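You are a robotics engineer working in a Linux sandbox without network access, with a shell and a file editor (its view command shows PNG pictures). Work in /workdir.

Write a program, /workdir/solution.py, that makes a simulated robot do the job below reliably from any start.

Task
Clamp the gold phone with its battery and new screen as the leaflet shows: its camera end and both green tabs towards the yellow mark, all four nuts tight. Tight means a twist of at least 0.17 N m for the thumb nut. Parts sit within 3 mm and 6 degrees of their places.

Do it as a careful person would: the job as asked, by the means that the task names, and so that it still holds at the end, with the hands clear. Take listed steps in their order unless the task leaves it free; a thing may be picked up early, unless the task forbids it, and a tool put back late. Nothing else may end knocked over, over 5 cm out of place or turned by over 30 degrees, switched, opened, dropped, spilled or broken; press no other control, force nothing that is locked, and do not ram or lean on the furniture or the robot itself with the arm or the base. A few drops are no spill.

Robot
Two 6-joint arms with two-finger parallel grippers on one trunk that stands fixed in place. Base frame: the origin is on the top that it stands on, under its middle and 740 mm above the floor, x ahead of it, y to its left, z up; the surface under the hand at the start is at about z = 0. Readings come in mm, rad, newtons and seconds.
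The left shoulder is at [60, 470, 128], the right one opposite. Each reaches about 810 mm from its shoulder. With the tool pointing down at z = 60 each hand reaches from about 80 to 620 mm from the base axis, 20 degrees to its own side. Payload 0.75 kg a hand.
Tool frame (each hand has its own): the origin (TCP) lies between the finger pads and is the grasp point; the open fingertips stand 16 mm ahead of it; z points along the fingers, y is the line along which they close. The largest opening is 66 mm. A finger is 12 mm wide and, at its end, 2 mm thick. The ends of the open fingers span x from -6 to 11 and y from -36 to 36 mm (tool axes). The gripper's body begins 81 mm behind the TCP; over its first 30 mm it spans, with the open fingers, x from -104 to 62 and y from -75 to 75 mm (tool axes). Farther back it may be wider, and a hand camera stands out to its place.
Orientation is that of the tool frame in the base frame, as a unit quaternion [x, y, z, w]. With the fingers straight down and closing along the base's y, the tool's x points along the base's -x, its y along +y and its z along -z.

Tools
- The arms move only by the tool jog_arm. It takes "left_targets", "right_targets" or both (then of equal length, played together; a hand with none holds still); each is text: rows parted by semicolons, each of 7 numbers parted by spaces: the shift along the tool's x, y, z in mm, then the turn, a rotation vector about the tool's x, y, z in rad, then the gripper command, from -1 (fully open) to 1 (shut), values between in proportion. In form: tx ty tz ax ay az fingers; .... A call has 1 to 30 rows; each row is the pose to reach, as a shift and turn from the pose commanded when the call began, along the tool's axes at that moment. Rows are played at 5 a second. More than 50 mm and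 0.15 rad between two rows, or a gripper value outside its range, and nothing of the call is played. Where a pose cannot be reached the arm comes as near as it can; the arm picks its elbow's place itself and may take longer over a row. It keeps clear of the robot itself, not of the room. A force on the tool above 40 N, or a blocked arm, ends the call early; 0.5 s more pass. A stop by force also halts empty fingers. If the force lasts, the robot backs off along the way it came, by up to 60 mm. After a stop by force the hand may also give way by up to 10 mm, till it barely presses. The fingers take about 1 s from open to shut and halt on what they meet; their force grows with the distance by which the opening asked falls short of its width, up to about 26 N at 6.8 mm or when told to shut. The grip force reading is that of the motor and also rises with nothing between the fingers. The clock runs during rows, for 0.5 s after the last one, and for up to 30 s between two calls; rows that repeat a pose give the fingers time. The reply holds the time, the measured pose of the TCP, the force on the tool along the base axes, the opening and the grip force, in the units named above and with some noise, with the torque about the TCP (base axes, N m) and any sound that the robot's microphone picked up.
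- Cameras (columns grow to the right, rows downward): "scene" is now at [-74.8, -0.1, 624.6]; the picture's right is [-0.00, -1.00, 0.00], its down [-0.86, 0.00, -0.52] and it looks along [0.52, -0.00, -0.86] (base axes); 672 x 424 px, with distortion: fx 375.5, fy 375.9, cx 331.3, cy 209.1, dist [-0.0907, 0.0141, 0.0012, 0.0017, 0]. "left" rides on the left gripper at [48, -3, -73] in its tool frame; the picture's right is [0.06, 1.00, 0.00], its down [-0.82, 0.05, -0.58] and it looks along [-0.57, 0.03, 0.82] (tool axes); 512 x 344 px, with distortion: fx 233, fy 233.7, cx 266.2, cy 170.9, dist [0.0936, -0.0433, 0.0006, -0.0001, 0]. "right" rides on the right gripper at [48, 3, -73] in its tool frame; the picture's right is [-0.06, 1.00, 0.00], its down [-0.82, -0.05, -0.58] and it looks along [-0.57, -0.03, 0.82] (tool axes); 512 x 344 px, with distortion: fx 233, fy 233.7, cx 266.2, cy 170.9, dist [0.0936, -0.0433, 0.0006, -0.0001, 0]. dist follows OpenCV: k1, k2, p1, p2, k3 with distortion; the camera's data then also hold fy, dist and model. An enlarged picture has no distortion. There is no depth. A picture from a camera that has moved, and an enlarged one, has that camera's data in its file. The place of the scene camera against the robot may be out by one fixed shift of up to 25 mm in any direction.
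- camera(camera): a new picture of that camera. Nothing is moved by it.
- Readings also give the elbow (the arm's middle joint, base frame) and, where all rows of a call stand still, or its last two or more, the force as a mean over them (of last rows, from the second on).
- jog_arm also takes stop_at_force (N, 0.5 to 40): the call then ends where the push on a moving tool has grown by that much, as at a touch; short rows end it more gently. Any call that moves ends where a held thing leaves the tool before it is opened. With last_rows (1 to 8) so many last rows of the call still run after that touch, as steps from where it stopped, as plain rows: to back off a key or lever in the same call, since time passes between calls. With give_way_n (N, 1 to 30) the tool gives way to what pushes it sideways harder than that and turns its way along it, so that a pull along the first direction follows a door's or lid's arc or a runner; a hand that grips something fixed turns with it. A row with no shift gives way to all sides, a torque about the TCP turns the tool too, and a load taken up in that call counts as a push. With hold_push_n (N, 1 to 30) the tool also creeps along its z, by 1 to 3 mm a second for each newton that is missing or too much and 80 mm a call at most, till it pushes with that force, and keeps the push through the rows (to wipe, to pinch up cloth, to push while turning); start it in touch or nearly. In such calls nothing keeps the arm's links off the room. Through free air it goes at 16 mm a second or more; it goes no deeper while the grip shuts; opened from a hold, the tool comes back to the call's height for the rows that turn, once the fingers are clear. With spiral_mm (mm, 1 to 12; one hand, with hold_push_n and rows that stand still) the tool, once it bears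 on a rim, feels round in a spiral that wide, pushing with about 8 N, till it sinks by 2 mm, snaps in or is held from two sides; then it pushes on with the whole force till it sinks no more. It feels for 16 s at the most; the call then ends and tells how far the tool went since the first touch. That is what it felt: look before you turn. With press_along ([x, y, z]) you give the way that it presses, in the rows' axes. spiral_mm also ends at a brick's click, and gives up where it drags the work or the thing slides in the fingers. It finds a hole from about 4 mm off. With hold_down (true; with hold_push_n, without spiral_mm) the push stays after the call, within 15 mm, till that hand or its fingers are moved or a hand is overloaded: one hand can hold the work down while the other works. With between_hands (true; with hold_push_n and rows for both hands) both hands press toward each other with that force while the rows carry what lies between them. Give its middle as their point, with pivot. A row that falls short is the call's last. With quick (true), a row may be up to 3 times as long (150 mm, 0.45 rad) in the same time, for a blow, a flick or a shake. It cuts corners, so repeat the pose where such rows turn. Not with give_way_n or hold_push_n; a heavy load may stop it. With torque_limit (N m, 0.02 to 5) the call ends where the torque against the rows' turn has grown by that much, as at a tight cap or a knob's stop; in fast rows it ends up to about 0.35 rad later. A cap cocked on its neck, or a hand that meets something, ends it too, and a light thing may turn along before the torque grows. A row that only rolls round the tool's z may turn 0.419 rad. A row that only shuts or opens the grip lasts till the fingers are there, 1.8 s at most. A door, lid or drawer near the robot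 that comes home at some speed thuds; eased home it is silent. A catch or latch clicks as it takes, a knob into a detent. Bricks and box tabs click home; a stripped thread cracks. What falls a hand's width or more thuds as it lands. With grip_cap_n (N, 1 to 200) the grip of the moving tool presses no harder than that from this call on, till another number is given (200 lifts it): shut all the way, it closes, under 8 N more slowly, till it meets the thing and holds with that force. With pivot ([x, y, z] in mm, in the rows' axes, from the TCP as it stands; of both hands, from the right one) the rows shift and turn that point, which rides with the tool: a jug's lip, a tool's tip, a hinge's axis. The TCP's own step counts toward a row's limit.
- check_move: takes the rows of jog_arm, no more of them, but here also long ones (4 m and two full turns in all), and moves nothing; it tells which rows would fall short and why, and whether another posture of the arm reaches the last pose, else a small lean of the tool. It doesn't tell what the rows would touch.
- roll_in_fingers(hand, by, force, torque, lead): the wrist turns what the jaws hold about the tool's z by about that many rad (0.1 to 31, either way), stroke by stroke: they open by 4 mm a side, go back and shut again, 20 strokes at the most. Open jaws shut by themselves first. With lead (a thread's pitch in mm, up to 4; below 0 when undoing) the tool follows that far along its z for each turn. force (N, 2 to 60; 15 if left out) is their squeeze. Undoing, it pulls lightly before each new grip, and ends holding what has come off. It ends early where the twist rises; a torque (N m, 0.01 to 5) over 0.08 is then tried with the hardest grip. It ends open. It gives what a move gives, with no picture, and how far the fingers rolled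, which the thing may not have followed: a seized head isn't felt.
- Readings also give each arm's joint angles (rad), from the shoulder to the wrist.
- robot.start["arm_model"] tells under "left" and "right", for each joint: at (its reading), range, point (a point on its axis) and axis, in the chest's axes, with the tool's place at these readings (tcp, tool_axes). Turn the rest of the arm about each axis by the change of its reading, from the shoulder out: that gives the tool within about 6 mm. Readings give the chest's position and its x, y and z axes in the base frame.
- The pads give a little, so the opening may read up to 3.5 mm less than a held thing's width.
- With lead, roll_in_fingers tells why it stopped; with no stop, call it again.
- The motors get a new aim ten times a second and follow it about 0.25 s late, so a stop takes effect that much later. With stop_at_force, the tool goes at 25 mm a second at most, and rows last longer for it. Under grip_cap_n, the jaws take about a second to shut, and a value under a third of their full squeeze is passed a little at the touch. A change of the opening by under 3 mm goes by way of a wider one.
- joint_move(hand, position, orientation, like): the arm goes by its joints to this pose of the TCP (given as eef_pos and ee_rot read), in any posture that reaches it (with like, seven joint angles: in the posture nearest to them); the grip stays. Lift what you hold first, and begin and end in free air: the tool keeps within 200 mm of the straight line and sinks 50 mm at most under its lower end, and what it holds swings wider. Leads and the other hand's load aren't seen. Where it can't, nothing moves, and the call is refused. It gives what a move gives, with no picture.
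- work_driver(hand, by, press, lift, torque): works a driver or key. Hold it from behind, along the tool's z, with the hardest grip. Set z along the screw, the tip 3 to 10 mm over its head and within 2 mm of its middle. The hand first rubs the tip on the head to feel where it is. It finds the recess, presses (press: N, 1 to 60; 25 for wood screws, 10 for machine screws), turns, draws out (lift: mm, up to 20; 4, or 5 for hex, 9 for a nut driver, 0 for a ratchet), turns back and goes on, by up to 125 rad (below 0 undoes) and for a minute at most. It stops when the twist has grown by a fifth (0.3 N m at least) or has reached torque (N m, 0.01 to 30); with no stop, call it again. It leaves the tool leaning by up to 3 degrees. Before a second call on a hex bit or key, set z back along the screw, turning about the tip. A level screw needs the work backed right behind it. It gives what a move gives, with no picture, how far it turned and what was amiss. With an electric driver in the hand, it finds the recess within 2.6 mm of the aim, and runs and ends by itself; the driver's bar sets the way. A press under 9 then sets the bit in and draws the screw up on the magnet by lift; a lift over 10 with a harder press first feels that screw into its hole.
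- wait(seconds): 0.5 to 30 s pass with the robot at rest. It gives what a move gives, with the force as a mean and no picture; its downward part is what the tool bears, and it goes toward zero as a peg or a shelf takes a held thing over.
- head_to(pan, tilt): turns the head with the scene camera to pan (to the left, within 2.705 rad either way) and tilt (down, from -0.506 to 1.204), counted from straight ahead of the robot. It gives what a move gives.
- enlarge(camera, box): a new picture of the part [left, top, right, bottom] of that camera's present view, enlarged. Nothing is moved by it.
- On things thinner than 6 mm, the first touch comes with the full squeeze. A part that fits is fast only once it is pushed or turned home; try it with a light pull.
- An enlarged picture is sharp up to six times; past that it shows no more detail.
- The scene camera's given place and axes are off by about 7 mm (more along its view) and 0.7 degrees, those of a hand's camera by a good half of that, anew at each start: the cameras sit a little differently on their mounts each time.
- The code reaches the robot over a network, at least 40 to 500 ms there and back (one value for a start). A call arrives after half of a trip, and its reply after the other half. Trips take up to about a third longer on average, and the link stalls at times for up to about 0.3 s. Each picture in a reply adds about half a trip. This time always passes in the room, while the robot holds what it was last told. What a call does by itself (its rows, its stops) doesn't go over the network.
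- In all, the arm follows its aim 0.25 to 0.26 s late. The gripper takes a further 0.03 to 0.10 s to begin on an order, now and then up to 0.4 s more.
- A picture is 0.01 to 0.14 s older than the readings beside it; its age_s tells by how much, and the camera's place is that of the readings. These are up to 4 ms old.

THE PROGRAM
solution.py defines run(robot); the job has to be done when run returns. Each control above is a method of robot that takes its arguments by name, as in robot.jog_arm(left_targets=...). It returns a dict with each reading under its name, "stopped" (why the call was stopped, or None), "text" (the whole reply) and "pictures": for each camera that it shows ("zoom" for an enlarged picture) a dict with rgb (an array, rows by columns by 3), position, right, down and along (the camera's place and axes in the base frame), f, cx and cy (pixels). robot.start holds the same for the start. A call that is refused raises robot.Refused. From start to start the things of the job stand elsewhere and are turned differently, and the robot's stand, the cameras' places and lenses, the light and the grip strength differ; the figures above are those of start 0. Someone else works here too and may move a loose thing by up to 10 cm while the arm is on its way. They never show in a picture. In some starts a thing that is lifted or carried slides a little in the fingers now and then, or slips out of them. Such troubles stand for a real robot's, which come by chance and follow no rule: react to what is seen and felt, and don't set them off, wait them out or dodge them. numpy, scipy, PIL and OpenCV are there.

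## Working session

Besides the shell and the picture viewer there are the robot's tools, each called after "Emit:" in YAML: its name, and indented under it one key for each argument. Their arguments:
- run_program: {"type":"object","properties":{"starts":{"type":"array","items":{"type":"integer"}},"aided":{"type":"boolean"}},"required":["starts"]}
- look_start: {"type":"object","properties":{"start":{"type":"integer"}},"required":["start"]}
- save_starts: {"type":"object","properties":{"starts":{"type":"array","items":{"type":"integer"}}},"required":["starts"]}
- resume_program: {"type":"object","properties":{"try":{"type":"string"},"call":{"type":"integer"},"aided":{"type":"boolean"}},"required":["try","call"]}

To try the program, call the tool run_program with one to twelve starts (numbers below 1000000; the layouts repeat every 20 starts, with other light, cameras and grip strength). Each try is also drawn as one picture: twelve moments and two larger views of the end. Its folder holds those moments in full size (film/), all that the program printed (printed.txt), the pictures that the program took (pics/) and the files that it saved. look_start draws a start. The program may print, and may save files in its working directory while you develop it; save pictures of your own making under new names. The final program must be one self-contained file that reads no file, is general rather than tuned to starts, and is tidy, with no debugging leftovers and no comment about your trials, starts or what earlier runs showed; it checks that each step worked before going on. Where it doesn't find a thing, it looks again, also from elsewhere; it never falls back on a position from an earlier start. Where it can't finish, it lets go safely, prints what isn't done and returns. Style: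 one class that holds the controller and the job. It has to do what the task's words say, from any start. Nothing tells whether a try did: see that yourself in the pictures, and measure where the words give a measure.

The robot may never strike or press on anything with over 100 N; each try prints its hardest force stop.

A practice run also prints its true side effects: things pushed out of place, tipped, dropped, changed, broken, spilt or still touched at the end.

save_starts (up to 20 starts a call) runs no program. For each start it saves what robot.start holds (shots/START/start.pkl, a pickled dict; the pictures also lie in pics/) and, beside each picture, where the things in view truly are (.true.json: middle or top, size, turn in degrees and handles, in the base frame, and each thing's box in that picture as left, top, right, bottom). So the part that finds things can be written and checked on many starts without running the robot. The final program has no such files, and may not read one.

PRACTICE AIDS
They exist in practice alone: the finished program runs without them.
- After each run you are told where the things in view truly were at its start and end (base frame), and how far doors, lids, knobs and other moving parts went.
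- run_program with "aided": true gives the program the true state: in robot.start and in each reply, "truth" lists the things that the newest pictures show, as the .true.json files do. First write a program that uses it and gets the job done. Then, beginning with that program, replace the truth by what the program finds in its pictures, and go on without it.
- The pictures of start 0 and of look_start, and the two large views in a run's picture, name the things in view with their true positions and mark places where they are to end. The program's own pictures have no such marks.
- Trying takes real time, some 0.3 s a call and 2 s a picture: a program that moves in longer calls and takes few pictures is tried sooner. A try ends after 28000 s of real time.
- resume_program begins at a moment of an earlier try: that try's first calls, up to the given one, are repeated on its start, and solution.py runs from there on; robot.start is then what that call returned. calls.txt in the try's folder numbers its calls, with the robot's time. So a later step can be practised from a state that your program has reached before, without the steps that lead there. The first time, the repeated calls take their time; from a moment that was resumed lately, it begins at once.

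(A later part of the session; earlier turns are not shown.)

```bash
cd /workdir; cat src/d_pictures.py
```

```text
# ---------------------------------------------------------------- pictures

def make_view(picture, camera, blockers=()):
    """A picture with the pose of its camera and the bodies that may hide things in it."""
    smooth = cv2.GaussianBlur(picture["rgb"].astype(np.float32), (0, 0), 0.7)
    return Record(rgb=smooth, image=np.sqrt(smooth + 8), camera=camera, blockers=list(blockers), slopes={},
                  size=np.array(smooth.shape[1::-1]), centre=np.array([picture["cx"], picture["cy"]]),
                  focal=np.array([picture["f"], picture.get("fy", picture["f"])]),
                  distortion=np.array(picture.get("dist", np.zeros(5)), float))


def stated_pose(picture):
    axes = np.array([picture["right"], picture["down"], picture["along"]], float).T
    return pose(picture["position"], rot(rotvec(axes)))


def project(view, points):
    """Pixels of points in the work frame; what lies behind the camera goes far outside."""
    local = apply(inverse(view.camera), points)
    depth = np.maximum(local[..., 2], 1.0)
    x, y = local[..., 0] / depth, local[..., 1] / depth
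    k1, k2, p1, p2 = view.distortion[:4]
    r2 = np.minimum(x * x + y * y, 2.2)
    gain = 1 + k1 * r2 + k2 * r2 * r2
    pixels = np.stack([x * gain + 2 * p1 * x * y + p2 * (r2 + 2 * x * x),
                       y * gain + p1 * (r2 + 2 * y * y) + 2 * p2 * x * y], -1) * view.focal + view.centre
    return np.where(local[..., 2:] > 10, pixels, -1e4)


def ray_hit(view, pixel, height):
    """Where the ray of a pixel meets a level plane (lens distortion left out)."""
    ray = view.camera[:3, :3] @ np.r_[(pixel - view.centre) / view.focal, 1]
    return view.camera[:3, 3] + ray * (height - view.camera[2, 3]) / ray[2]


def magnification(view, point):
    """Pixels to a millimetre at this point."""
    return view.focal[0] / max(apply(inverse(view.camera), point)[2], 20)


def inside(view, pixels, border=3):
    return ((pixels > border) & (pixels < view.size - 1 - border)).all(-1)


def sample(image, pixels):
    pixels = pixels.astype(np.float32)
    return cv2.remap(image, pixels[..., 0], pixels[..., 1], cv2.INTER_LINEAR, borderMode=cv2.BORDER_REPLICATE)


def hidden(points, eye, bodies, grow):
    """Which points have one of the bodies, grown by so much, between them and the eye."""
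    result = np.zeros(len(points), bool)
    low, high = np.minimum(points.min(0, initial=np.inf), eye), np.maximum(points.max(0, initial=-np.inf), eye)
    for other in bodies:
        for solid in other.solids if (low < other.high + 1).all() and (other.low - 1 < high).all() else ():
            enter, leave = passage(points, eye - points, solid, grow)
            result |= np.maximum(enter, 0) < np.minimum(leave, 1)
    return result


def in_sight(view, shape, T, points):
    """Which of these points of a shape the view shows."""
    eye, placed = view.camera[:3, 3], apply(T, points)
    own = Record(solids=shape.solids, low=np.full(3, -np.inf), high=np.full(3, np.inf))
    return (inside(view, project(view, placed)) & ~hidden(points, apply(inverse(T), eye), [own], -0.5)
            & ~hidden(placed, eye, view.blockers, 0.7))


def visible_edges(view, shape, T):
    """The shape's edge samples that the view shows, with its round walls' outlines added."""
    eye = apply(inverse(T), view.camera[:3, 3])
    edges = shape.edges
    toward = unit(eye - edges[:, :3])
    facing = np.maximum((toward * edges[:, 6:9]).sum(1), (toward * edges[:, 9:12]).sum(1))
    edges = [edges[facing > 0.1]]
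    for x, y, radius, z0, z1 in shape.tubes:
        dx, dy = eye[:2] - (x, y)
        for side in (1, -1) if np.hypot(dx, dy) > 1.5 * radius else ():
            normal = rot_z(np.arctan2(dy, dx) + side * np.arccos(radius / np.hypot(dx, dy)))[:, 0]
            foot = radius * normal + (x, y, 0)
            edges.append(line(foot + UP * (z0 + 1), foot + UP * (z1 - 1), normal, normal, 2))
    edges = np.vstack(edges)
    return edges[in_sight(view, shape, T, edges[:, :3])]


def outline_normals(view, edges, T):
    pixels = project(view, apply(T, edges[:, :3]))
    along = unit(project(view, apply(T, edges[:, :3] + 0.3 * edges[:, 3:6])) - pixels)
    outward = project(view, apply(T, edges[:, :3] + 0.3 * edges[:, 9:12])) - pixels
    normals = np.c_[along[:, 1], -along[:, 0]]
    return pixels, normals * np.where((outward * normals).sum(1) < 0, -1, 1)[:, None]


def edge_strength(change, polarity):
    return np.where(polarity * change.sum(-1) > 0, 0, np.linalg.norm(change, axis=-1))


def match_edges(view, edges, T, reach):
    """For each sample the nearest clear edge within reach pixels: its place, normal and weight."""
    pixels, normals = outline_normals(view, edges, T)
    steps = np.arange(-reach - 1.5, reach + 1.6, 0.5)
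    across = pixels[:, None] + steps[None, :, None] * normals[:, None]
    along = (normals[:, ::-1] * (1, -1))[:, None]
    profile = np.mean([sample(view.image, across + k * along) for k in (-1.5, -0.5, 0.5, 1.5)], axis=0)
    strength, steps = edge_strength(profile[:, 2:] - profile[:, :-2], edges[:, 12:]), steps[1:-1]
    middle = strength[:, 1:-1]
    peaks = (middle >= strength[:, 2:]) & (middle > strength[:, :-2])
    merit = peaks * np.minimum(middle, 1.2) * np.exp(-0.75 * (steps[1:-1] / reach) ** 2)
    best, rows = merit.argmax(1) + 1, np.arange(len(edges))
    a, b, c = (strength[rows, best + k] for k in (-1, 0, 1))
    offset = steps[best] + np.clip(0.25 * (a - c) / np.minimum(a - 2 * b + c, -1e-6), -0.5, 0.5)
    weight = np.clip((b - 0.18) / 0.35, 0, 1) * (merit.max(1) > 0)
    return pixels + offset[:, None] * normals, normals, weight


def spot_evidence(view, shape, T):
    """From 1 if the shape's marks show where this pose has them to -1 if they don't; 0 if unseen."""
    votes = []
    for mark, plain, up, colour in shape.spots:
        points = np.array([mark, plain], float)
        facing = up * unit(apply(inverse(T), view.camera[:3, 3]) - mark)[2] > 0.2
        if facing and in_sight(view, shape, T, points).all():
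            patch = apply(T, points[:, None] + block((-1, 1), (-1, 1), [0]))
            marked, unmarked = sample(view.image, project(view, patch)).mean(1)
            votes.append(np.clip((marked - unmarked) @ colour - 1, -1, 1))
    return np.mean(votes or 0)


def fit_shape(views, shape, T, reaches, slack, prior=None, axes=np.eye(3)):
    """Refine a pose on the pictures' edges, sought within these reaches (pixels) in turn. slack:
    how far it may lie from the prior, along and about the axes. The score is the share of edges found."""
    prior = T if prior is None else prior
    stiffness = np.diag(1 / np.square(slack))
    for reach in reaches:
        seen = [(view, visible_edges(view, shape, T)) for view in views]
        seen = [(view, edges) for view, edges in seen if len(edges) >= 12]
        if not seen:
            return Record(pose=T, score=0.0, merit=0.0, count=0.0, information=stiffness)
        matches = [match_edges(view, edges, T, reach) for view, edges in seen]
        targets, normals, weight = (np.concatenate(column) for column in zip(*matches))
        for _ in range(3):
            trials = [T] + [displaced(T, nudge * 1e-3, axes) for nudge in np.eye(6)]
            pixels = np.hstack([project(view, np.array([apply(trial, edges[:, :3]) for trial in trials]))
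                                for view, edges in seen])
            miss = ((targets - pixels[0]) * normals).sum(1)
            jacobian = ((pixels[1:] - pixels[0]) * normals).sum(2).T / 1e-3
            trusted = 0.3 * jacobian.T * weight / (1 + (miss / (0.35 * reach)) ** 2) ** 2
            step = np.linalg.solve(trusted @ jacobian + stiffness,
                                   trusted @ miss + stiffness @ deviation(T, prior, axes))
            T = displaced(T, step, axes)
    found = weight * np.exp(-((miss - jacobian @ step) / (0.5 * reaches[-1])) ** 2)
    return Record(pose=T, score=found.mean(), count=found.sum(), information=trusted @ jacobian,
                  merit=found.mean() + 0.2 * spot_evidence(views[0], shape, T))


def search_shape(view, shape, poses, radius, blur, keep):
    """Slide each trial pose over the picture by up to radius pixels; return the best few."""
    if blur not in view.slopes:
        soft = cv2.GaussianBlur(view.image, (0, 0), blur) * (blur / 8)
        view.slopes[blur] = [cv2.Sobel(soft, -1, *order) for order in ((1, 0), (0, 1))]
    grid = np.linspace(-radius, radius, 2 * int(radius / blur / 1.2) + 3)
    shifts = np.array([shift for shift in product(grid, grid) if np.hypot(*shift) <= radius * 1.1])
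    results = []
    for T in poses:
        edges = visible_edges(view, shape, T)
        if len(edges) < 12:
            continue
        edges = edges[np.linspace(0, len(edges) - 1, min(len(edges), 110)).astype(int)]
        pixels, normals = outline_normals(view, edges, T)
        slid = pixels + shifts[:, None]
        change = sum(sample(slope, slid) * normals[:, [k]] for k, slope in enumerate(view.slopes[blur]))
        merit = (np.tanh(edge_strength(change, edges[:, 12]) / 0.9) * inside(view, slid)).mean(1)
        anchor = apply(T, edges[:, :3].mean(0))
        pixel = project(view, anchor)
        move = ray_hit(view, pixel + shifts[merit.argmax()], anchor[2]) - ray_hit(view, pixel, anchor[2])
        results.append((merit.max(), pose(move) @ T))
    return [T for _, T in sorted(results, key=lambda result: -result[0])[:keep]]


def locate(view, shape, poses, radius, blur, slack, keep=4):
    """The best fit that a search from these trial poses leads to."""
    reaches = [reach for reach in (12, 8, 5, 3) if reach <= 3 * blur] + [2, 2]
    fits = [fit_shape([view], shape, T, reaches, slack) for T in search_shape(view, shape, poses, radius, blur, keep)]
    return max(fits, key=lambda fit: fit.merit, default=Record(pose=poses[0], score=0.0, merit=0.0, count=0.0))


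def peaks(response, places, spacing, count):
    """The places of a map's highest values, with the values, at least spacing apart."""
    response, result = response.copy(), []
    for _ in range(count):
        best = np.unravel_index(response.argmax(), response.shape)
        result.append((places[best], response[best]))
        response[np.linalg.norm(places - places[best], axis=-1) < spacing] = -np.inf
    return result
```

```bash
cd /workdir; cat src/e_control.py
```

```text
# ---------------------------------------------------------------- the job

def pace(length):
    """The share of a way, this many full steps long, done at each row; it eases in and out."""
    rows = np.arange(int(np.ceil(length + 1.5)) if length > 0.05 else 1)
    speeds = np.minimum(1, np.minimum(rows + 0.6, rows[::-1] + 0.4) / 1.6)
    return np.cumsum(speeds) / speeds.sum()


def steps_between(T, other, step):
    change = deviation(T, other)
    return max(np.linalg.norm(change[:3]) / step, np.linalg.norm(change[3:]) / 0.125)


class ClampJob:
    def __init__(self, robot):
        self.robot, self.reading = robot, robot.start
        self.origin = np.eye(4)
        self.offsets = {hand: np.zeros(6) for hand in HANDS}
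        self.mount = dict(CAMERA_MOUNT)
        self.command = {hand: self.joints(hand) for hand in HANDS}
        self.trail = {hand: np.zeros((2, 6)) for hand in HANDS}
        self.opening = {hand: MAX_GAP for hand in HANDS}
        self.parked = set()
        self.scene = self.hold = None
        self.sightings, self.furniture, self.ground, self.parts = [], [], [], []

    # ------------------------------------------------------------ moving an arm

    def call(self, name, **arguments):
        reply = getattr(self.robot, name)(**arguments)
        if "left_eef_pos" in reply:
            self.reading = reply
        return reply

    def joints(self, hand):
        """The joint readings, refined by the finer reading of the tool's pose."""
        q = np.array(self.reading[f"{hand}_joint angles"], float)[[0, 1, 3, 4, 5, 6]]
        read = pose(self.reading[f"{hand}_eef_pos"], Rotation.from_quat(self.reading[f"{hand}_ee_rot"]).as_matrix())
        T, weight = forward(hand, q), np.repeat([10, 1500], 3)
        slopes = np.array([deviation(T, forward(hand, q + nudge * 1e-5)) * weight for nudge in np.eye(6)]) / 1e-5
        return q + np.linalg.solve(slopes @ slopes.T + 1e6 * np.eye(6), slopes @ (deviation(T, read) * weight))

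    def tool(self, hand, q=None):
        """Where the tool truly is, now or at these joint readings."""
        return self.origin @ forward(hand, (self.joints(hand) if q is None else q) + self.offsets[hand])

    def angles(self, hand, T):
        """The joint readings that put the tool at this pose; None if the arm can't take it."""
        q = solve_joints(hand, inverse(self.origin) @ T)
        if q is not None and (JOINT_LOW < q).all() and (q < JOINT_HIGH).all():
            return q - self.offsets[hand]
        return None

    def near(self, hand, T, reach=604.0):
        return self.origin @ within_reach(hand, inverse(self.origin) @ T, reach)

    def send(self, hand, commands, **options):
        """Play joint commands as rows; False if the robot stopped early."""
        rows, before = [], self.command[hand]
        for q in commands:
            count = int(steps_between(forward(hand, before), forward(hand, q), 41) / 1.17) + 1
            rows += list(np.linspace(before, q, count + 1)[1:])
            before = q
        self.parked.discard(hand)
        for first in range(0, len(rows), 30):
            start, batch = inverse(forward(hand, self.command[hand])), rows[first:first + 30]
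            grip = 1 - 2 * self.opening[hand] / MAX_GAP
            text = ";".join(" ".join(f"{value:.6f}" for value in (*untwist(start @ forward(hand, q)), grip))
                            for q in batch)
            self.command[hand] = batch[-1]
            if self.call("jog_arm", **{f"{hand}_targets": text}, **options)["stopped"]:
                self.command[hand] = self.joints(hand)
                return False
        return True

    def command_for(self, hand, q, way):
        """The command that brings each joint to q when it moves this way (-1, 1) or rests there (0)."""
        sag, play = sag_and_play(q)
        back, forth = self.trail[hand]
        return q - sag + way * play + (back * (1 - way) + forth * (1 + way)) / 2

    def lead(self, hand, path, learn=True):
        """Lead the joints along a path of readings, and learn from how far they end off it."""
        before, way, commands = self.joints(hand), np.zeros(6), []
        for q in path:
            moves = abs(q - before) > 3e-4
            way, before = np.where(moves, np.sign(q - before), way), np.where(moves, q, before)
            commands.append(self.command_for(hand, before, way))
        done = self.send(hand, commands + [commands[-1], self.command_for(hand, before, 0)])
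        if done and learn:
            miss = np.clip(path[-1] - self.joints(hand), -4e-3, 4e-3)
            self.trail[hand] = np.clip(self.trail[hand] + 0.7 * miss * [way < 0, way > 0], -0.02, 0.02)
        return done

    def straight(self, hand, start, target, step=36):
        change = deviation(start, target)
        return [self.angles(hand, self.near(hand, displaced(start, change * share)))
                for share in pace(steps_between(start, target, step))]

    def glide(self, hand, target, step=36, learn=True):
        """Move the tool in a straight line, by at most step mm a row."""
        path = self.straight(hand, self.tool(hand), target, step)
        return all(q is not None for q in path) and self.lead(hand, path, learn)

    def settle(self, hand, target, tolerance=0.25):
        """Correct the tool's pose in free air until it is on target."""
        for _ in range(6):
            miss = deviation(self.tool(hand), self.near(hand, target))
            if np.linalg.norm(miss[:3]) < tolerance and np.linalg.norm(miss[3:]) < tolerance / 40:
                return True
            if not self.glide(hand, target, 8):
                break
        return False

    def set_fingers(self, hand, opening, **options):
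        self.opening[hand] = min(opening, MAX_GAP)
        self.send(hand, [self.command[hand]] * 2, **options)

    def joint_move(self, hand, q):
        T = forward(hand, q)
        self.call("joint_move", hand=hand, position=T[:3, 3].tolist(), like=np.insert(q, 2, 0).tolist(),
                  orientation=Rotation.from_matrix(T[:3, :3]).as_quat().tolist())
        self.command[hand] = q

    def hand_bodies(self, hand, T, opening=None):
        gap = self.reading[f"{hand}_finger_gap"] if opening is None else opening
        return [body(fingers(round(gap)), T), body(PALM, T)]

    def obstacles(self, but=None):
        return self.furniture + self.ground + [body(KINDS[part.kind], part.pose) for part in self.parts
                                               if part is not but and not (self.hold and part is self.hold.part)]

    def route(self, hand, target, margin):
        """A path to the target that rises, swings over what is in the way and comes down again."""
        start, obstacles = self.tool(hand), self.obstacles()

        def free(q):
            T = self.tool(hand, q)
            moving = self.hand_bodies(hand, T)
            moving += [body(KINDS[self.hold.part.kind], T @ self.hold.pose)] if self.hold else []
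            return all(min(piece.low[2], clearance(piece, obstacles, margin)) >= margin for piece in moving)

        for rise, pull in product((0, 20, 45, 75, 110, 160), (0, 0.3, 0.6)):
            top = max(start[2, 3], target[2, 3]) + rise
            over = [self.near(hand, raised(T, top - T[2, 3]), 603) for T in (start, target)]
            ends = [self.angles(hand, T) for T in over]
            if any(q is None for q in ends):
                continue
            bend = pull * np.array([0, -1, 1, 0, 0, 0])
            curve = [ends[0] + (ends[1] - ends[0]) * t + bend * 4 * t * (1 - t) for t in np.linspace(0, 1, 25)]
            poses = [forward(hand, q) for q in curve]
            done = np.cumsum([0] + [steps_between(a, b, 36) + 1e-6 for a, b in zip(poses, poses[1:])])
            swing_over = [np.array([np.interp(share * done[-1], done, joint) for joint in np.transpose(curve)])
                          for share in pace(done[-1])]
            path = self.straight(hand, start, over[0]) + swing_over + self.straight(hand, over[1], target)
            if all(q is not None for q in path) and all(free(q) for q in curve):
                return path
        return None

    def travel(self, hand, target, margin=14):
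        other = HANDS[hand == "left"]
        if other not in self.parked:
            self.park(other)
        path = self.route(hand, target, margin)
        return path is not None and self.lead(hand, path)

    def park(self, hand):
        """Move a hand aside, out of the scene camera's and the other hand's way."""
        q = solve_joints(hand, pose(SHOULDER[hand] + (270, 0, 130), pointing_down()))
        path = self.route(hand, self.tool(hand, q), 25) if self.ground else None
        if path is None or not self.lead(hand, path):
            self.joint_move(hand, q)
        self.parked.add(hand)

    # ------------------------------------------------------------ looking

    def look(self, camera, points=None, but=None):
        """A new picture, enlarged round the points if some are given."""
        blockers = self.obstacles(but)
        if camera == "scene":
            place = self.scene.camera
        else:
            place = self.tool(camera) @ self.mount[camera]
            blockers += self.hand_bodies(camera, self.tool(camera))[:1]
            if self.hold and self.hold.part is not but:
                blockers.append(body(KINDS[self.hold.part.kind], self.tool(camera) @ self.hold.pose))
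        if points is not None:
            lens = self.scene if camera == "scene" else make_view(self.robot.start["pictures"][camera], place)
            pixels = project(lens, points).clip(0, lens.size - 1)
            low, high = pixels.min(0), pixels.max(0)
            half = lens.size / 2 * max(((high - low) / lens.size).max(), 1 / 6)
            if half[0] < 0.4 * lens.size[0]:
                middle = np.clip((low + high) / 2, half + 1, lens.size - half - 2)
                box = np.r_[middle - half, middle + half].round().astype(int).tolist()
                return make_view(self.call("enlarge", camera=camera, box=box)["pictures"]["zoom"], place, blockers)
        return make_view(self.call("camera", camera=camera)["pictures"][camera], place, blockers)

    def find_clamp(self):
        """Set the work frame and the scene camera's pose from the clamp: a dark plate on a light board."""
        picture = self.call("camera", camera="scene")["pictures"]["scene"]
        self.scene = view = make_view(picture, stated_pose(picture))
        places = np.stack(np.meshgrid(np.arange(120, 650, 5.0), np.arange(-450, 450, 5.0), [PLATE_TOP]), -1)[:, :, 0]
        brightness = sample(view.image.min(2), project(view, places))
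        darkness = cv2.blur(brightness, (50, 50)) - cv2.blur(brightness, (26, 26))
        for place, _ in peaks(darkness, places, 90, 4):
            trials = [pose(place * (1, 1, 0), turn) for turn in turns(60)]
            fit = locate(view, CLAMP, trials, 16, 1.5, (30, 30, 25, 0.02, 0.02, 0.1), 6)
            if fit.score > 0.35:
                close = self.look("scene", apply(fit.pose, CLAMP.points * 1.2))
                trials = [fit.pose, fit.pose @ pose(turn=rot_z(np.pi))]
                fit = max((fit_shape([close], CLAMP, T, (8, 5, 3, 2, 2), (30, 30, 25, 0.02, 0.02, 0.1))
                           for T in trials), key=lambda fit: fit.merit)
            if fit.merit > 0.65:
                heading = np.arctan2(fit.pose[1, 0], fit.pose[0, 0])
                self.origin = inverse(pose(fit.pose[:3, 3] * (1, 1, 0), rot_z(heading)))
                view.camera = inverse(fit.pose) @ view.camera
                return True
        return False

    def find_furniture(self):
        """Locate the board under the clamp and the leaflet that leans behind it."""
        view, ahead = self.scene, self.origin[:3, :3]
        board = locate(view, BOARD, [pose(turn=rot_z(a * DEG)) for a in range(-9, 10, 3)], 24, 1.5,
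                       (30, 30, 1, 0.002, 0.002, 0.05))
        trials = [pose(ahead @ (170, 0, 0), ahead @ rot_z((a - 90) * DEG) @ rot_x(64 * DEG)) for a in (-6, 0, 6)]
        leaflet = locate(view, LEAFLET, trials, 30, 1.5, (30, 30, 2, 0.05, 0.05, 0.1))
        self.ground = [body(CLAMP), body(BOARD, board.pose)]
        self.furniture = [body(LEAFLET, leaflet.pose)] + [body(shape, self.origin) for shape in TRUNK]
        return board.score > 0.4

    def viewpoints(self, hand, count):
        """Tool poses, as unlike as can be, from which the hand's camera sees the clamp."""
        obstacles, options = self.obstacles(), []
        for turn, lean, tip in product(turns(12), (-35, -10, 15, 35), (-25, 0, 25)):
            T = pose((0, 0, 30), turn @ pointing_down(0, lean * DEG) @ rot_x(tip * DEG)) @ pose((25, 0, -130))
            q = self.angles(hand, T)
            if (q is not None and q[2] > 0.5 and q[4] > 0.5 and abs(q[5]) < 2.4
                    and all(clearance(piece, obstacles, 45) >= 45 for piece in self.hand_bodies(hand, T))):
                options.append((T, q * (2, 2, 1.5, 1, 1, 0.6)))
        chosen = [min(options, key=lambda option: option[0][2, 2] + abs(option[1][5]))]
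        while len(chosen) < count:
            chosen.append(max(options, key=lambda option: min(np.linalg.norm(option[1] - q) for _, q in chosen)))
        return [T for T, _ in chosen[:1] + sorted(chosen[1:], key=lambda option: option[1][5])]

    def calibrate(self, hand):
        """Look at the clamp and the fingertips from several sides to find the arm's and camera's errors."""
        seen = 0
        for T in self.viewpoints(hand, 7):
            if not self.travel(hand, T, 40):
                continue
            view, tool = self.look(hand), self.tool(hand)
            view.blockers = self.hand_bodies(hand, tool, MAX_GAP - 8)[:1]
            trials = [pose((0, 0, z), rot_z(a * DEG)) for z in (-20, 0, 20) for a in (-8, -4, 0, 4, 8)]
            clamp = locate(view, CLAMP, trials, 30 if seen else 75, 4, (30, 30, 30, 0.1, 0.1, 0.1))
            view.blockers = []
            tips = locate(view, fingers(MAX_GAP), [tool], 20, 2, (6, 6, 6, 0.005, 0.005, 0.005))
            for fit, on_clamp in ((clamp, True), (tips, False)):
                if fit.score > 0.5:
                    spread = np.linalg.inv(fit.information + 1e-3 * np.eye(6)) + np.diag([0.25] * 3 + [1.5e-3] * 3) ** 2
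                    self.sightings.append(Record(
                        hand=hand, q=self.joints(hand), on_clamp=on_clamp, seen=inverse(fit.pose) @ view.camera,
                        axes=fit.pose[:3, :3].T, weight=np.linalg.cholesky(np.linalg.inv(spread)).T))
            seen += clamp.score > 0.5
            self.solve_errors()
        return seen >= 4

    def solve_errors(self):
        """Fit the base's place, the joints' offsets and the cameras' mounts to all sightings."""
        expected = np.r_[40, 40, 1.2, 0.04, ([0.02, 0.015, 0.015, 0.04, 0.04, 0.04] + [4] * 3 + [0.008] * 3) * 2]
        start = pose(self.origin[:3, 3] * (1, 1, 0), self.origin[:3, :3])

        def residuals(x):
            self.origin = start @ pose(x[:3], rot_z(x[3]))
            for hand, errors in zip(HANDS, x[4:].reshape(2, 12)):
                self.offsets[hand], self.mount[hand] = errors[:6], displaced(CAMERA_MOUNT[hand], errors[6:])
            rows = [x / expected]
            for s in self.sightings:
                camera = self.tool(s.hand, s.q) @ self.mount[s.hand] if s.on_clamp else self.mount[s.hand]
                rows.append(s.weight @ deviation(np.eye(4), s.seen @ inverse(camera), s.axes))
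            return np.concatenate(rows)

        residuals(least_squares(residuals, np.zeros(len(expected)), x_scale=expected, loss="soft_l1", f_scale=2).x)
        self.furniture[1:] = [body(shape, self.origin) for shape in TRUNK]

    def get_ready(self):
        for hand in HANDS:
            self.park(hand)
        for pan, tilt in ((0, 0.95), (0.15, 0.9), (-0.15, 1.0)):
            self.call("head_to", pan=pan, tilt=tilt)
            if self.find_clamp() and self.find_furniture():
                return
        raise RuntimeError("the clamp was not found")
```

```bash
cd /workdir; cat dev.py; cat src/wrap.py src/exp1.py src/exp2.py; cat tmp/parts.py; cat tmp/t1.py; cat mont.py
```

```text
import sys, json, glob, pickle
from PIL import Image
import os,time
os.system('cat /workdir/src/[a-h]_*.py > /workdir/tmp/final.py')
exec(compile(open('/workdir/tmp/final.py').read(),'/workdir/tmp/final.py','exec'))
np.set_printoptions(precision=2,suppress=True,linewidth=200)
def loadpic(f):
    p=json.load(open(f[:-4]+'.json')); p['rgb']=np.array(Image.open(f).convert('RGB')); return p
def load(f):
    p=loadpic(f); return make_view(p,stated_pose(p))
def draw(v,items,s=1,reach=2,crop=None):
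    im=cv2.resize(v.rgb.clip(0,255).astype(np.uint8),None,fx=s,fy=s,interpolation=cv2.INTER_CUBIC)
    for shape,T in items:
        E=visible_edges(v,shape,T)
        if len(E)==0: continue
        tg,n,w=match_edges(v,E,T,reach); px=project(v,apply(T,E[:,:3])); r=((tg-px)*n).sum(1)
        for p,ri,wi in zip(px,r,w): cv2.circle(im,tuple(int(round(x)) for x in (p+.5)*s-.5),1 if s>1 else 0,(0,255,0) if abs(ri)<1 and wi>.3 else (255,0,0),-1)
    return im
def grid(ims,cols,out='tmp/a.png'):
    h=max(i.shape[0] for i in ims); w=max(i.shape[1] for i in ims); rows=(len(ims)+cols-1)//cols
    m=np.zeros((h*rows,w*cols,3),np.uint8)
    for k,i in enumerate(ims): m[k//cols*h:k//cols*h+i.shape[0],k%cols*w:k%cols*w+i.shape[1]]=i
    Image.fromarray(m).save(out)
def geofit(maker,G,data,keys,reaches=(5,4,3,2.5,2,2)):
    from scipy.spatial import cKDTree
    G=dict(G)
    for reach in reaches:
        A=np.eye(len(keys))*1.0; B=np.zeros(len(keys))
        for d in data:
            kw=d[3] if len(d)>3 else {}
            sh=maker(**G,**kw); shp=[maker(**dict(G,**{k:G[k]+1e-3}),**kw) for k in keys]
            v=d[0]; T=d[1]=fit_shape([v],sh,d[1],(reach,reach),d[2]).pose
            E=visible_edges(v,sh,T); tg,n,w=match_edges(v,E,T,reach); px=project(v,apply(T,E[:,:3])); r=((tg-px)*n).sum(1); W=w/(1+(r/(.4*reach))**2)**2
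            Jg=[]
            for s in shp:
                E2=visible_edges(v,s,T); dd,i=cKDTree(E2[:,:6]).query(E[:,:6])
                Jg.append(np.where(dd<.01,((project(v,apply(T,E2[i,:3]))-px)*n).sum(1)*1e3,0))
            Jg=np.array(Jg).T
            J=np.stack([((project(v,apply(displaced(T,u*1e-3),E[:,:3]))-px)*n).sum(1)*1e3 for u in np.eye(6)],1)
            Jg=Jg-J@np.linalg.solve((J.T*W)@J+np.diag(1/np.square(d[2])),(J.T*W)@Jg)
            A+=(Jg.T*W)@Jg; B+=(Jg.T*W)@r
        for k,dx in zip(keys,np.linalg.solve(A,B)): G[k]+=dx
    print({k:round(float(G[k]),2) for k in keys})
    return G

def readlog(d):
    L=[]; f=open(d+'/log.pkl','rb')
    while True:
        try: L.append(pickle.load(f))
        except EOFError: break
    fs=[x for x in sorted(glob.glob(d+'/pics/*.png'),key=lambda x:int(x.split('/')[-1].split('_')[0])) if not x.split('/')[-1].startswith('000_')]; k=0
    for n,a,r in L:
        for c,p in r.get('pictures',{}).items():
            if n=='start': p['file']=d+f'/pics/000_{c}.png'
            elif k<len(fs): p['file']=fs[k]; k+=1
    return L
def withrgb(r):
    r=dict(r); r['pictures']={c:dict(p,rgb=np.array(Image.open(p['file']).convert('RGB'))) for c,p in r.get('pictures',{}).items()}; return r
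class EndOfLog(BaseException): pass
class Replay:
    class Refused(Exception): pass
    def __init__(s,d): s.L=readlog(d); s.start=withrgb(s.L[0][2]); s.n=0
    def __getattr__(s,name):
        def f(**k):
            s.n+=1
            if s.n>=len(s.L) or s.L[s.n][0]!=name: raise EndOfLog(s.n,name)
            if 'refused' in s.L[s.n][2]: raise s.Refused(s.L[s.n][2]['refused'])
            return withrgb(s.L[s.n][2])
        return f


# ======== dev wrapper
import pickle, time, traceback
np.set_printoptions(precision=2, suppress=True, linewidth=200)
class Logged:
    def __init__(s, robot):
        s.r=robot; s.start=robot.start; s.Refused=robot.Refused; s.f=open('log.pkl','wb'); s.n=0; s.put(('start',{},robot.start))
    def put(s,e):
        r={k:v for k,v in e[2].items() if k!='pictures'}; r['pictures']={k:{a:b for a,b in p.items() if a!='rgb'} for k,p in e[2].get('pictures',{}).items()}
        pickle.dump((e[0],e[1],r),s.f); s.f.flush()
    def __getattr__(s,name):
        def f(**k):
            try: r=getattr(s.r,name)(**k)
            except s.Refused as e:
                s.put((name,k,{'refused':str(e)})); raise
            s.n+=1; s.put((name,k,r)); return r
        return f
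KINDS={}
def experiment(robot):
    j=ClampJob(robot); out=open('dev.txt','w'); P=lambda *a:print(*a,file=out,flush=True)
    for h in HANDS: j.park(h)
    j.call('head_to',pan=0,tilt=0.95); j.call('camera',camera='scene')
    for v in np.linspace(30,424-72,6):
        for u in np.linspace(1,672-113,6): j.call('enlarge',camera='scene',box=[int(u),int(v),int(u)+112,int(v)+71])
    rng=np.random.default_rng(int(robot.start['left_eef_pos'][0]*10))
    h=HANDS[rng.integers(2)]
    for k in range(8):
        T=j.near(h,pose((rng.uniform(230,380),-SIDE[h]*rng.uniform(-80,300),150),pointing_down(rng.uniform(-1.5,1.5))),603)
        ok=j.travel(h,T); e=[np.linalg.norm(deviation(j.tool(h),T)[:3])]
        for t in (T,pose(rng.normal(0,1,3))@raised(T,-15),):
            t=j.near(h,t); j.glide(h,t,8); e.append(np.linalg.norm(deviation(j.tool(h),t)[:3]))
        for _ in range(3): j.glide(h,t,8); e.append(np.linalg.norm(deviation(j.tool(h),t)[:3]))
        a=j.tool(h); j.call('wait',seconds=2); c=deviation(a,j.tool(h))[:3]
        t=raised(t,-5); j.glide(h,t,2)
        P(h[0],int(ok),j.joints(h)[2].round(2),np.array(e),'creep',c,'down',deviation(j.tool(h),t)[:3],(j.trail[h]*1e3).round(0).astype(int).tolist())
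def run(robot):
    experiment(Logged(robot))
KINDS={}
def experiment(robot):
    j=ClampJob(robot); h='left'; D={}
    for k in HANDS: j.park(k)
    for name,p in (('mid',(330,80,130)),('far',(424,23,100))):
        T=pose(p,pointing_down(0.3)); q=solve_joints(h,T); j.joint_move(h,solve_joints(h,j.near(h,raised(T,40),600))); j.joint_move(h,q); c=q-sag_and_play(q)[0]
        def rec(key,cmds):
            j.send(h,cmds); D.setdefault((name,key),[]).append((cmds[-1]-c,j.joints(h)-q,deviation(T,j.tool(h))))
        k=np.array([.6,1,.9,.5,.5,.6])*1.2e-3
        if name=='mid':
            for i in list(range(0,28))+list(range(28,-22,-1)): rec('all',[c+k*i])
        for i in list(range(0,20))+list(range(20,-14,-1)): rec('wrist',[c+np.array([0,0,0,1,1,0])*7e-4*i])
        d=np.array([1,1,1,1,-1,1.]); play=sag_and_play(q)[1]
        for key,sh in (('fast',[-40,-40,-20,-6,0,0]),('slow',[-30,-30,-20,-12,-8,-4,-2,0,0])):
            for o in (0,0,1,2,3,0,-1,-2,0):
                rec(key,[c+d*(s+o)*1e-3+d*play*(1 if i>1 else -1) for i,s in enumerate(sh)])
                rec(key+'c',[c+d*o*1e-3])
    pickle.dump(D,open('D.pkl','wb'))
def run(robot):
    experiment(Logged(robot))
exec(open('dev.py').read())
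P='runs/008_start3/pics/'; S='runs/007_start3/pics/'
def stop(a=12.5,t=10,c=2,cz=24.5,H=28,hr=3):
    L=lambda t:np.array([(-a,-a),(a,-a),(a,t-a),(t-a,t-a),(t-a,a),(-a,a)])
    E=rim(L(t-c),H,1,1.5)+rim(L(t),0,-1,1.5)+uprights(L(t),0,cz,1.5)
    E+=line((a,t-a,cz),(t-a,t-a,cz),(0,1,0),(0,.85,.5),1.5)+line((t-a,a,cz),(t-a,t-a,cz),(1,0,0),(.85,0,.5),1.5)
    for h in((6.1,-7.5),(-7.5,6.1)): E+=rim(circle(hr,h,10),0,-1,9,-1,True)
    leg=np.vstack([prism(rectangle(a,t/2,0,(0,t/2-a)),0,cz),prism(rectangle(a,(t-c)/2,0,(0,(t-c)/2-a)),0,H)])
    return make_shape(E,[leg,leg[:,[1,0,2]]])
def flat(a=29,b=62,r=5,H=8,bev=.3,**k):
    o=rectangle(a,b,r); E=rim(o,H-bev,1,3)+rim(o,bev,-1,3); lumps=[prism(o,0,H)]; tubes=[]
    if 'wa' in k: E+=rim(rectangle(k['wa'],k['wb'],0,(0,k['wy'])),k['wz'],1,3,-1,True)
    if 'pa' in k: E+=rim(rectangle(k['pa'],k['pb'],0,(0,k['py'])),H,1,3,0,True)
    if 'kr' in k: E+=rim(circle(k['kr']),k['kz'],1,9)+rim(circle(k['kr']),H,1,9,-1,True); lumps.append(post(k['kr'],H,k['kz'])); tubes=[(0,0,k['kr'],H,k['kz'])]
    if 'hy' in k:
        for s in(1,-1): E+=rim(circle(k['hr'],(0,s*k['hy']),12),H,1,9,0,True)
    return make_shape(E,lumps,tubes)
def nut(R=12,H=14,z=4,hub=7,hr=3.3):
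    return make_shape(rim(circle(R,count=36),H,1,9)+rim(circle(R,count=36),z,-1,9)+rim(circle(hub),0,-1,9)+rim(circle(hr,count=16),H,1,9,0,True),[post(R,z,H),post(hub,0,z)],[(0,0,R,z,H)])
def ring(R=9,H=10,hr=4):
    return make_shape(rim(circle(R,count=36),H-.3,1,9)+rim(circle(R,count=36),.3,-1,9)+rim(circle(hr,count=16),H,1,9,0,True),[post(R,0,H)],[(0,0,R,0,H)])
ims=[]
def go(maker,G,keys,items,rots=None):
    data=[]
    for f,px,z,rs in items:
        v=load(f); sh=maker(**G); c=ray_hit(v,np.array(px,float),z)
        hy=[pose(c,R)@pose(-sh.middle) for R in rs]
        sl=(10,10,10,.2,.2,.2)
        b=max((fit_shape(v,sh,T,(16,10,7,5,3),sl) for T in search_shape(v,sh,hy,24,4,8)),key=lambda f:f.score); data.append([v,b.pose,sl])
    G=geofit(maker,G,data,keys)
    for d in data: ims.append(draw(d[0],[(maker(**G),d[1])],2)[::2,::2] if 0 else cv2.resize(draw(d[0],[(maker(**G),d[1])],2),(512,344),interpolation=cv2.INTER_AREA))
yaw=[rot_z(a*DEG) for a in range(0,360,10)]; near=[rot_z(a*DEG) for a in (-5,0,5)]; ly=[R@rot_x(np.pi/2) for R in yaw]+[R@rot_y(-np.pi/2) for R in yaw]
go(stop,dict(t=10,c=2,cz=24.5,H=28,hr=3),['t','c','cz','H','hr'],[(P+'053_zoom.png',(240,225),22,yaw),(P+'049_zoom.png',(240,205),13,ly),(S+'009_zoom.png',(307,174),0,ly)])
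go(flat,dict(a=29,r=4,H=8,wa=23,wb=37,wy=-9,wz=7,pa=26,pb=13,py=47),['a','r','wa','wb','wy','wz','pa','pb','py'],[(P+'019_zoom.png',(245,160),20,near),('runs/004_start5/pics/008_zoom.png',(340,197),20,near)])
go(flat,dict(a=29,r=6,H=3,wa=26.5,wb=48,wy=0,wz=3),['a','r','wa','wb','wy'],[(P+'033_zoom.png',(245,160),18,near)])
go(flat,dict(a=22,b=36,r=2,H=5),['a','r'],[(P+'029_zoom.png',(245,160),18,near)])
go(flat,dict(a=29,r=6,H=8,kr=8,kz=28),['a','r','H','kr','kz'],[(P+'038_zoom.png',(250,150),19,yaw),(S+'010_zoom.png',(357,180),19,yaw)])
go(flat,dict(a=10,b=63,r=0,H=10,hy=52,hr=4),['a','hy','hr'],[(P+'067_zoom.png',(268,200),13,yaw)])
go(nut,dict(H=14,z=4,hub=7,hr=3.3),['H','z','hub','hr'],[(P+'072_zoom.png',(293,165),15,near),(P+'063_zoom.png',(360,95),12,ly)])
go(ring,dict(H=10,hr=4),['H','hr'],[(S+'011_zoom.png',(386,297),5,near)])
grid(ims,3)
exec(open('dev.py').read()); KINDS={}
class Fake:
    def __init__(s,d): s.d=d; s.start=pickle.load(open(f'shots/{d[-1]}/start.pkl','rb'))
    def camera(s,camera): return {'pictures':{'scene':loadpic(s.d+'/pics/003_scene.png')}}
    def enlarge(s,camera,box):
        p=loadpic(s.d+'/pics/003_scene.png'); v=make_view(p,np.eye(4)); k=672/(box[2]-box[0])
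        q=dict(f=p['f']*k,cx=(p['cx']-box[0])*k,cy=(p['cy']-box[1])*k); u,w=np.meshgrid(np.arange(672),np.arange(424))
        q['rgb']=sample(p['rgb'],project(v,np.stack([(u-q['cx'])/q['f'],(w-q['cy'])/q['f'],np.ones_like(u)],-1)*100)); return {'pictures':{'zoom':q}}
ims=[]
_l=locate
def locate(v,sh,*a):
    f=_l(v,sh,*a); print('  fit',f.pose[:3,3],round(f.score,2),np.degrees(rotvec(f.pose[:3,:3]))); last.append((sh,f.pose)); return f
for k in range(4):
    last=[]; j=ClampJob(Fake(f'runs/007_start{k}')); t=time.time(); print(j.find_clamp(),j.find_furniture(),inverse(j.origin)[:3,3],round(time.time()-t,1))
    ims.append(draw(j.scene,[(CLAMP,np.eye(4))]+last[-2:],1))
    t=time.time()
    for h in HANDS:
        V=j.viewpoints(h,7)
        if k==0: print(np.array([j.angles(h,T) for T in V]),time.time()-t,len(j.route(h,V[1],40)),time.time()-t)
grid(ims,2)
import sys, numpy as np
from PIL import Image, ImageDraw
def mont(fs, out, cols=2, scale=1.0, label=True):
    ims=[Image.open(f).convert('RGB') for f in fs]
    w=max(i.width for i in ims); h=max(i.height for i in ims)
    w=int(w*scale); h=int(h*scale)
    rows=(len(ims)+cols-1)//cols
    m=Image.new('RGB',(w*cols,h*rows))
    for k,(i,f) in enumerate(zip(ims,fs)):
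        i=i.resize((int(i.width*scale),int(i.height*scale)),Image.LANCZOS)
        if label: ImageDraw.Draw(i).text((3,3),f.split('/')[-1][:-4],fill=(255,255,0))
        m.paste(i,((k%cols)*w,(k//cols)*h))
    m.save(out)
if __name__=='__main__':
    mont(sys.argv[3:],'tmp/a.png',int(sys.argv[1]),float(sys.argv[2]))
```

```bash
cd /workdir; cat tmp/j1.py; ls runs/010_start10 runs/009_start0 | head -40
```

```text
exec(open('dev.py').read())
def rowsq(a,h,T0):
    R=np.array([[float(x) for x in r.split()] for r in a[h+'_targets'].split(';')]); Ts=[T0@twist(r[:6]) for r in R]
    return np.array([solve_joints(h,T) for T in Ts]),Ts[-1]
def moves(d):
    L=readlog(d); j=ClampJob.__new__(ClampJob); T={}; prev=None; out=[]
    for n,a,r in L:
        if n=='joint_move': T[a['hand']]=pose(a['position'],Rotation.from_quat(a['orientation']).as_matrix())
        if n=='jog_arm':
            h='left' if 'left_targets' in a else 'right'; c0=solve_joints(h,T[h]); Q,T[h]=rowsq(a,h,T[h]); j.reading=prev; q0=j.joints(h); j.reading=r; q1=j.joints(h)
            out.append(Record(h=h,c0=c0,Q=Q,q0=q0,q1=q1,r=r,a=a,dt=r['time_s']-prev['time_s']))
        if 'left_eef_pos' in r: prev=r
    return out
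if __name__=='__main__':
    try:
        import matplotlib; matplotlib.use('Agg'); import matplotlib.pyplot as plt
    except Exception as e: print(e); plt=None
    im=np.full((900,1500,3),255,np.uint8)
    for s,col in((0,(255,0,0)),(3,(0,150,0)),(6,(0,0,255))):
        for m in moves(f'runs/009_start{s}'):
            if len(m.Q)>4: continue
            sag,play=sag_and_play(m.q0); x=(m.Q[-2]-m.q0+sag)*1e3; y=(m.q1-m.q0)*1e3
            for k in range(6): cv2.circle(im,(int(k%3*500+250+x[k]*11),int(k//3*450+225-y[k]*22)),2,col,-1)
    for k in range(6):
        for t in range(-20,21,5): cv2.line(im,(k%3*500+250+t*11,k//3*450+5),(k%3*500+250+t*11,k//3*450+445),(200,200,200) if t else (0,0,0))
        for t in range(-10,11,5): cv2.line(im,(k%3*500+5,k//3*450+225+t*22),(k%3*500+495,k//3*450+225+t*22),(200,200,200) if t else (0,0,0))
    grid([im],1)
runs/009_start0:
calls.txt
dev.txt
film
film.png
log.pkl
pics
printed.txt
solution.py

runs/010_start10:
D.pkl
calls.txt
film
film.png
log.pkl
pics
printed.txt
solution.py
```

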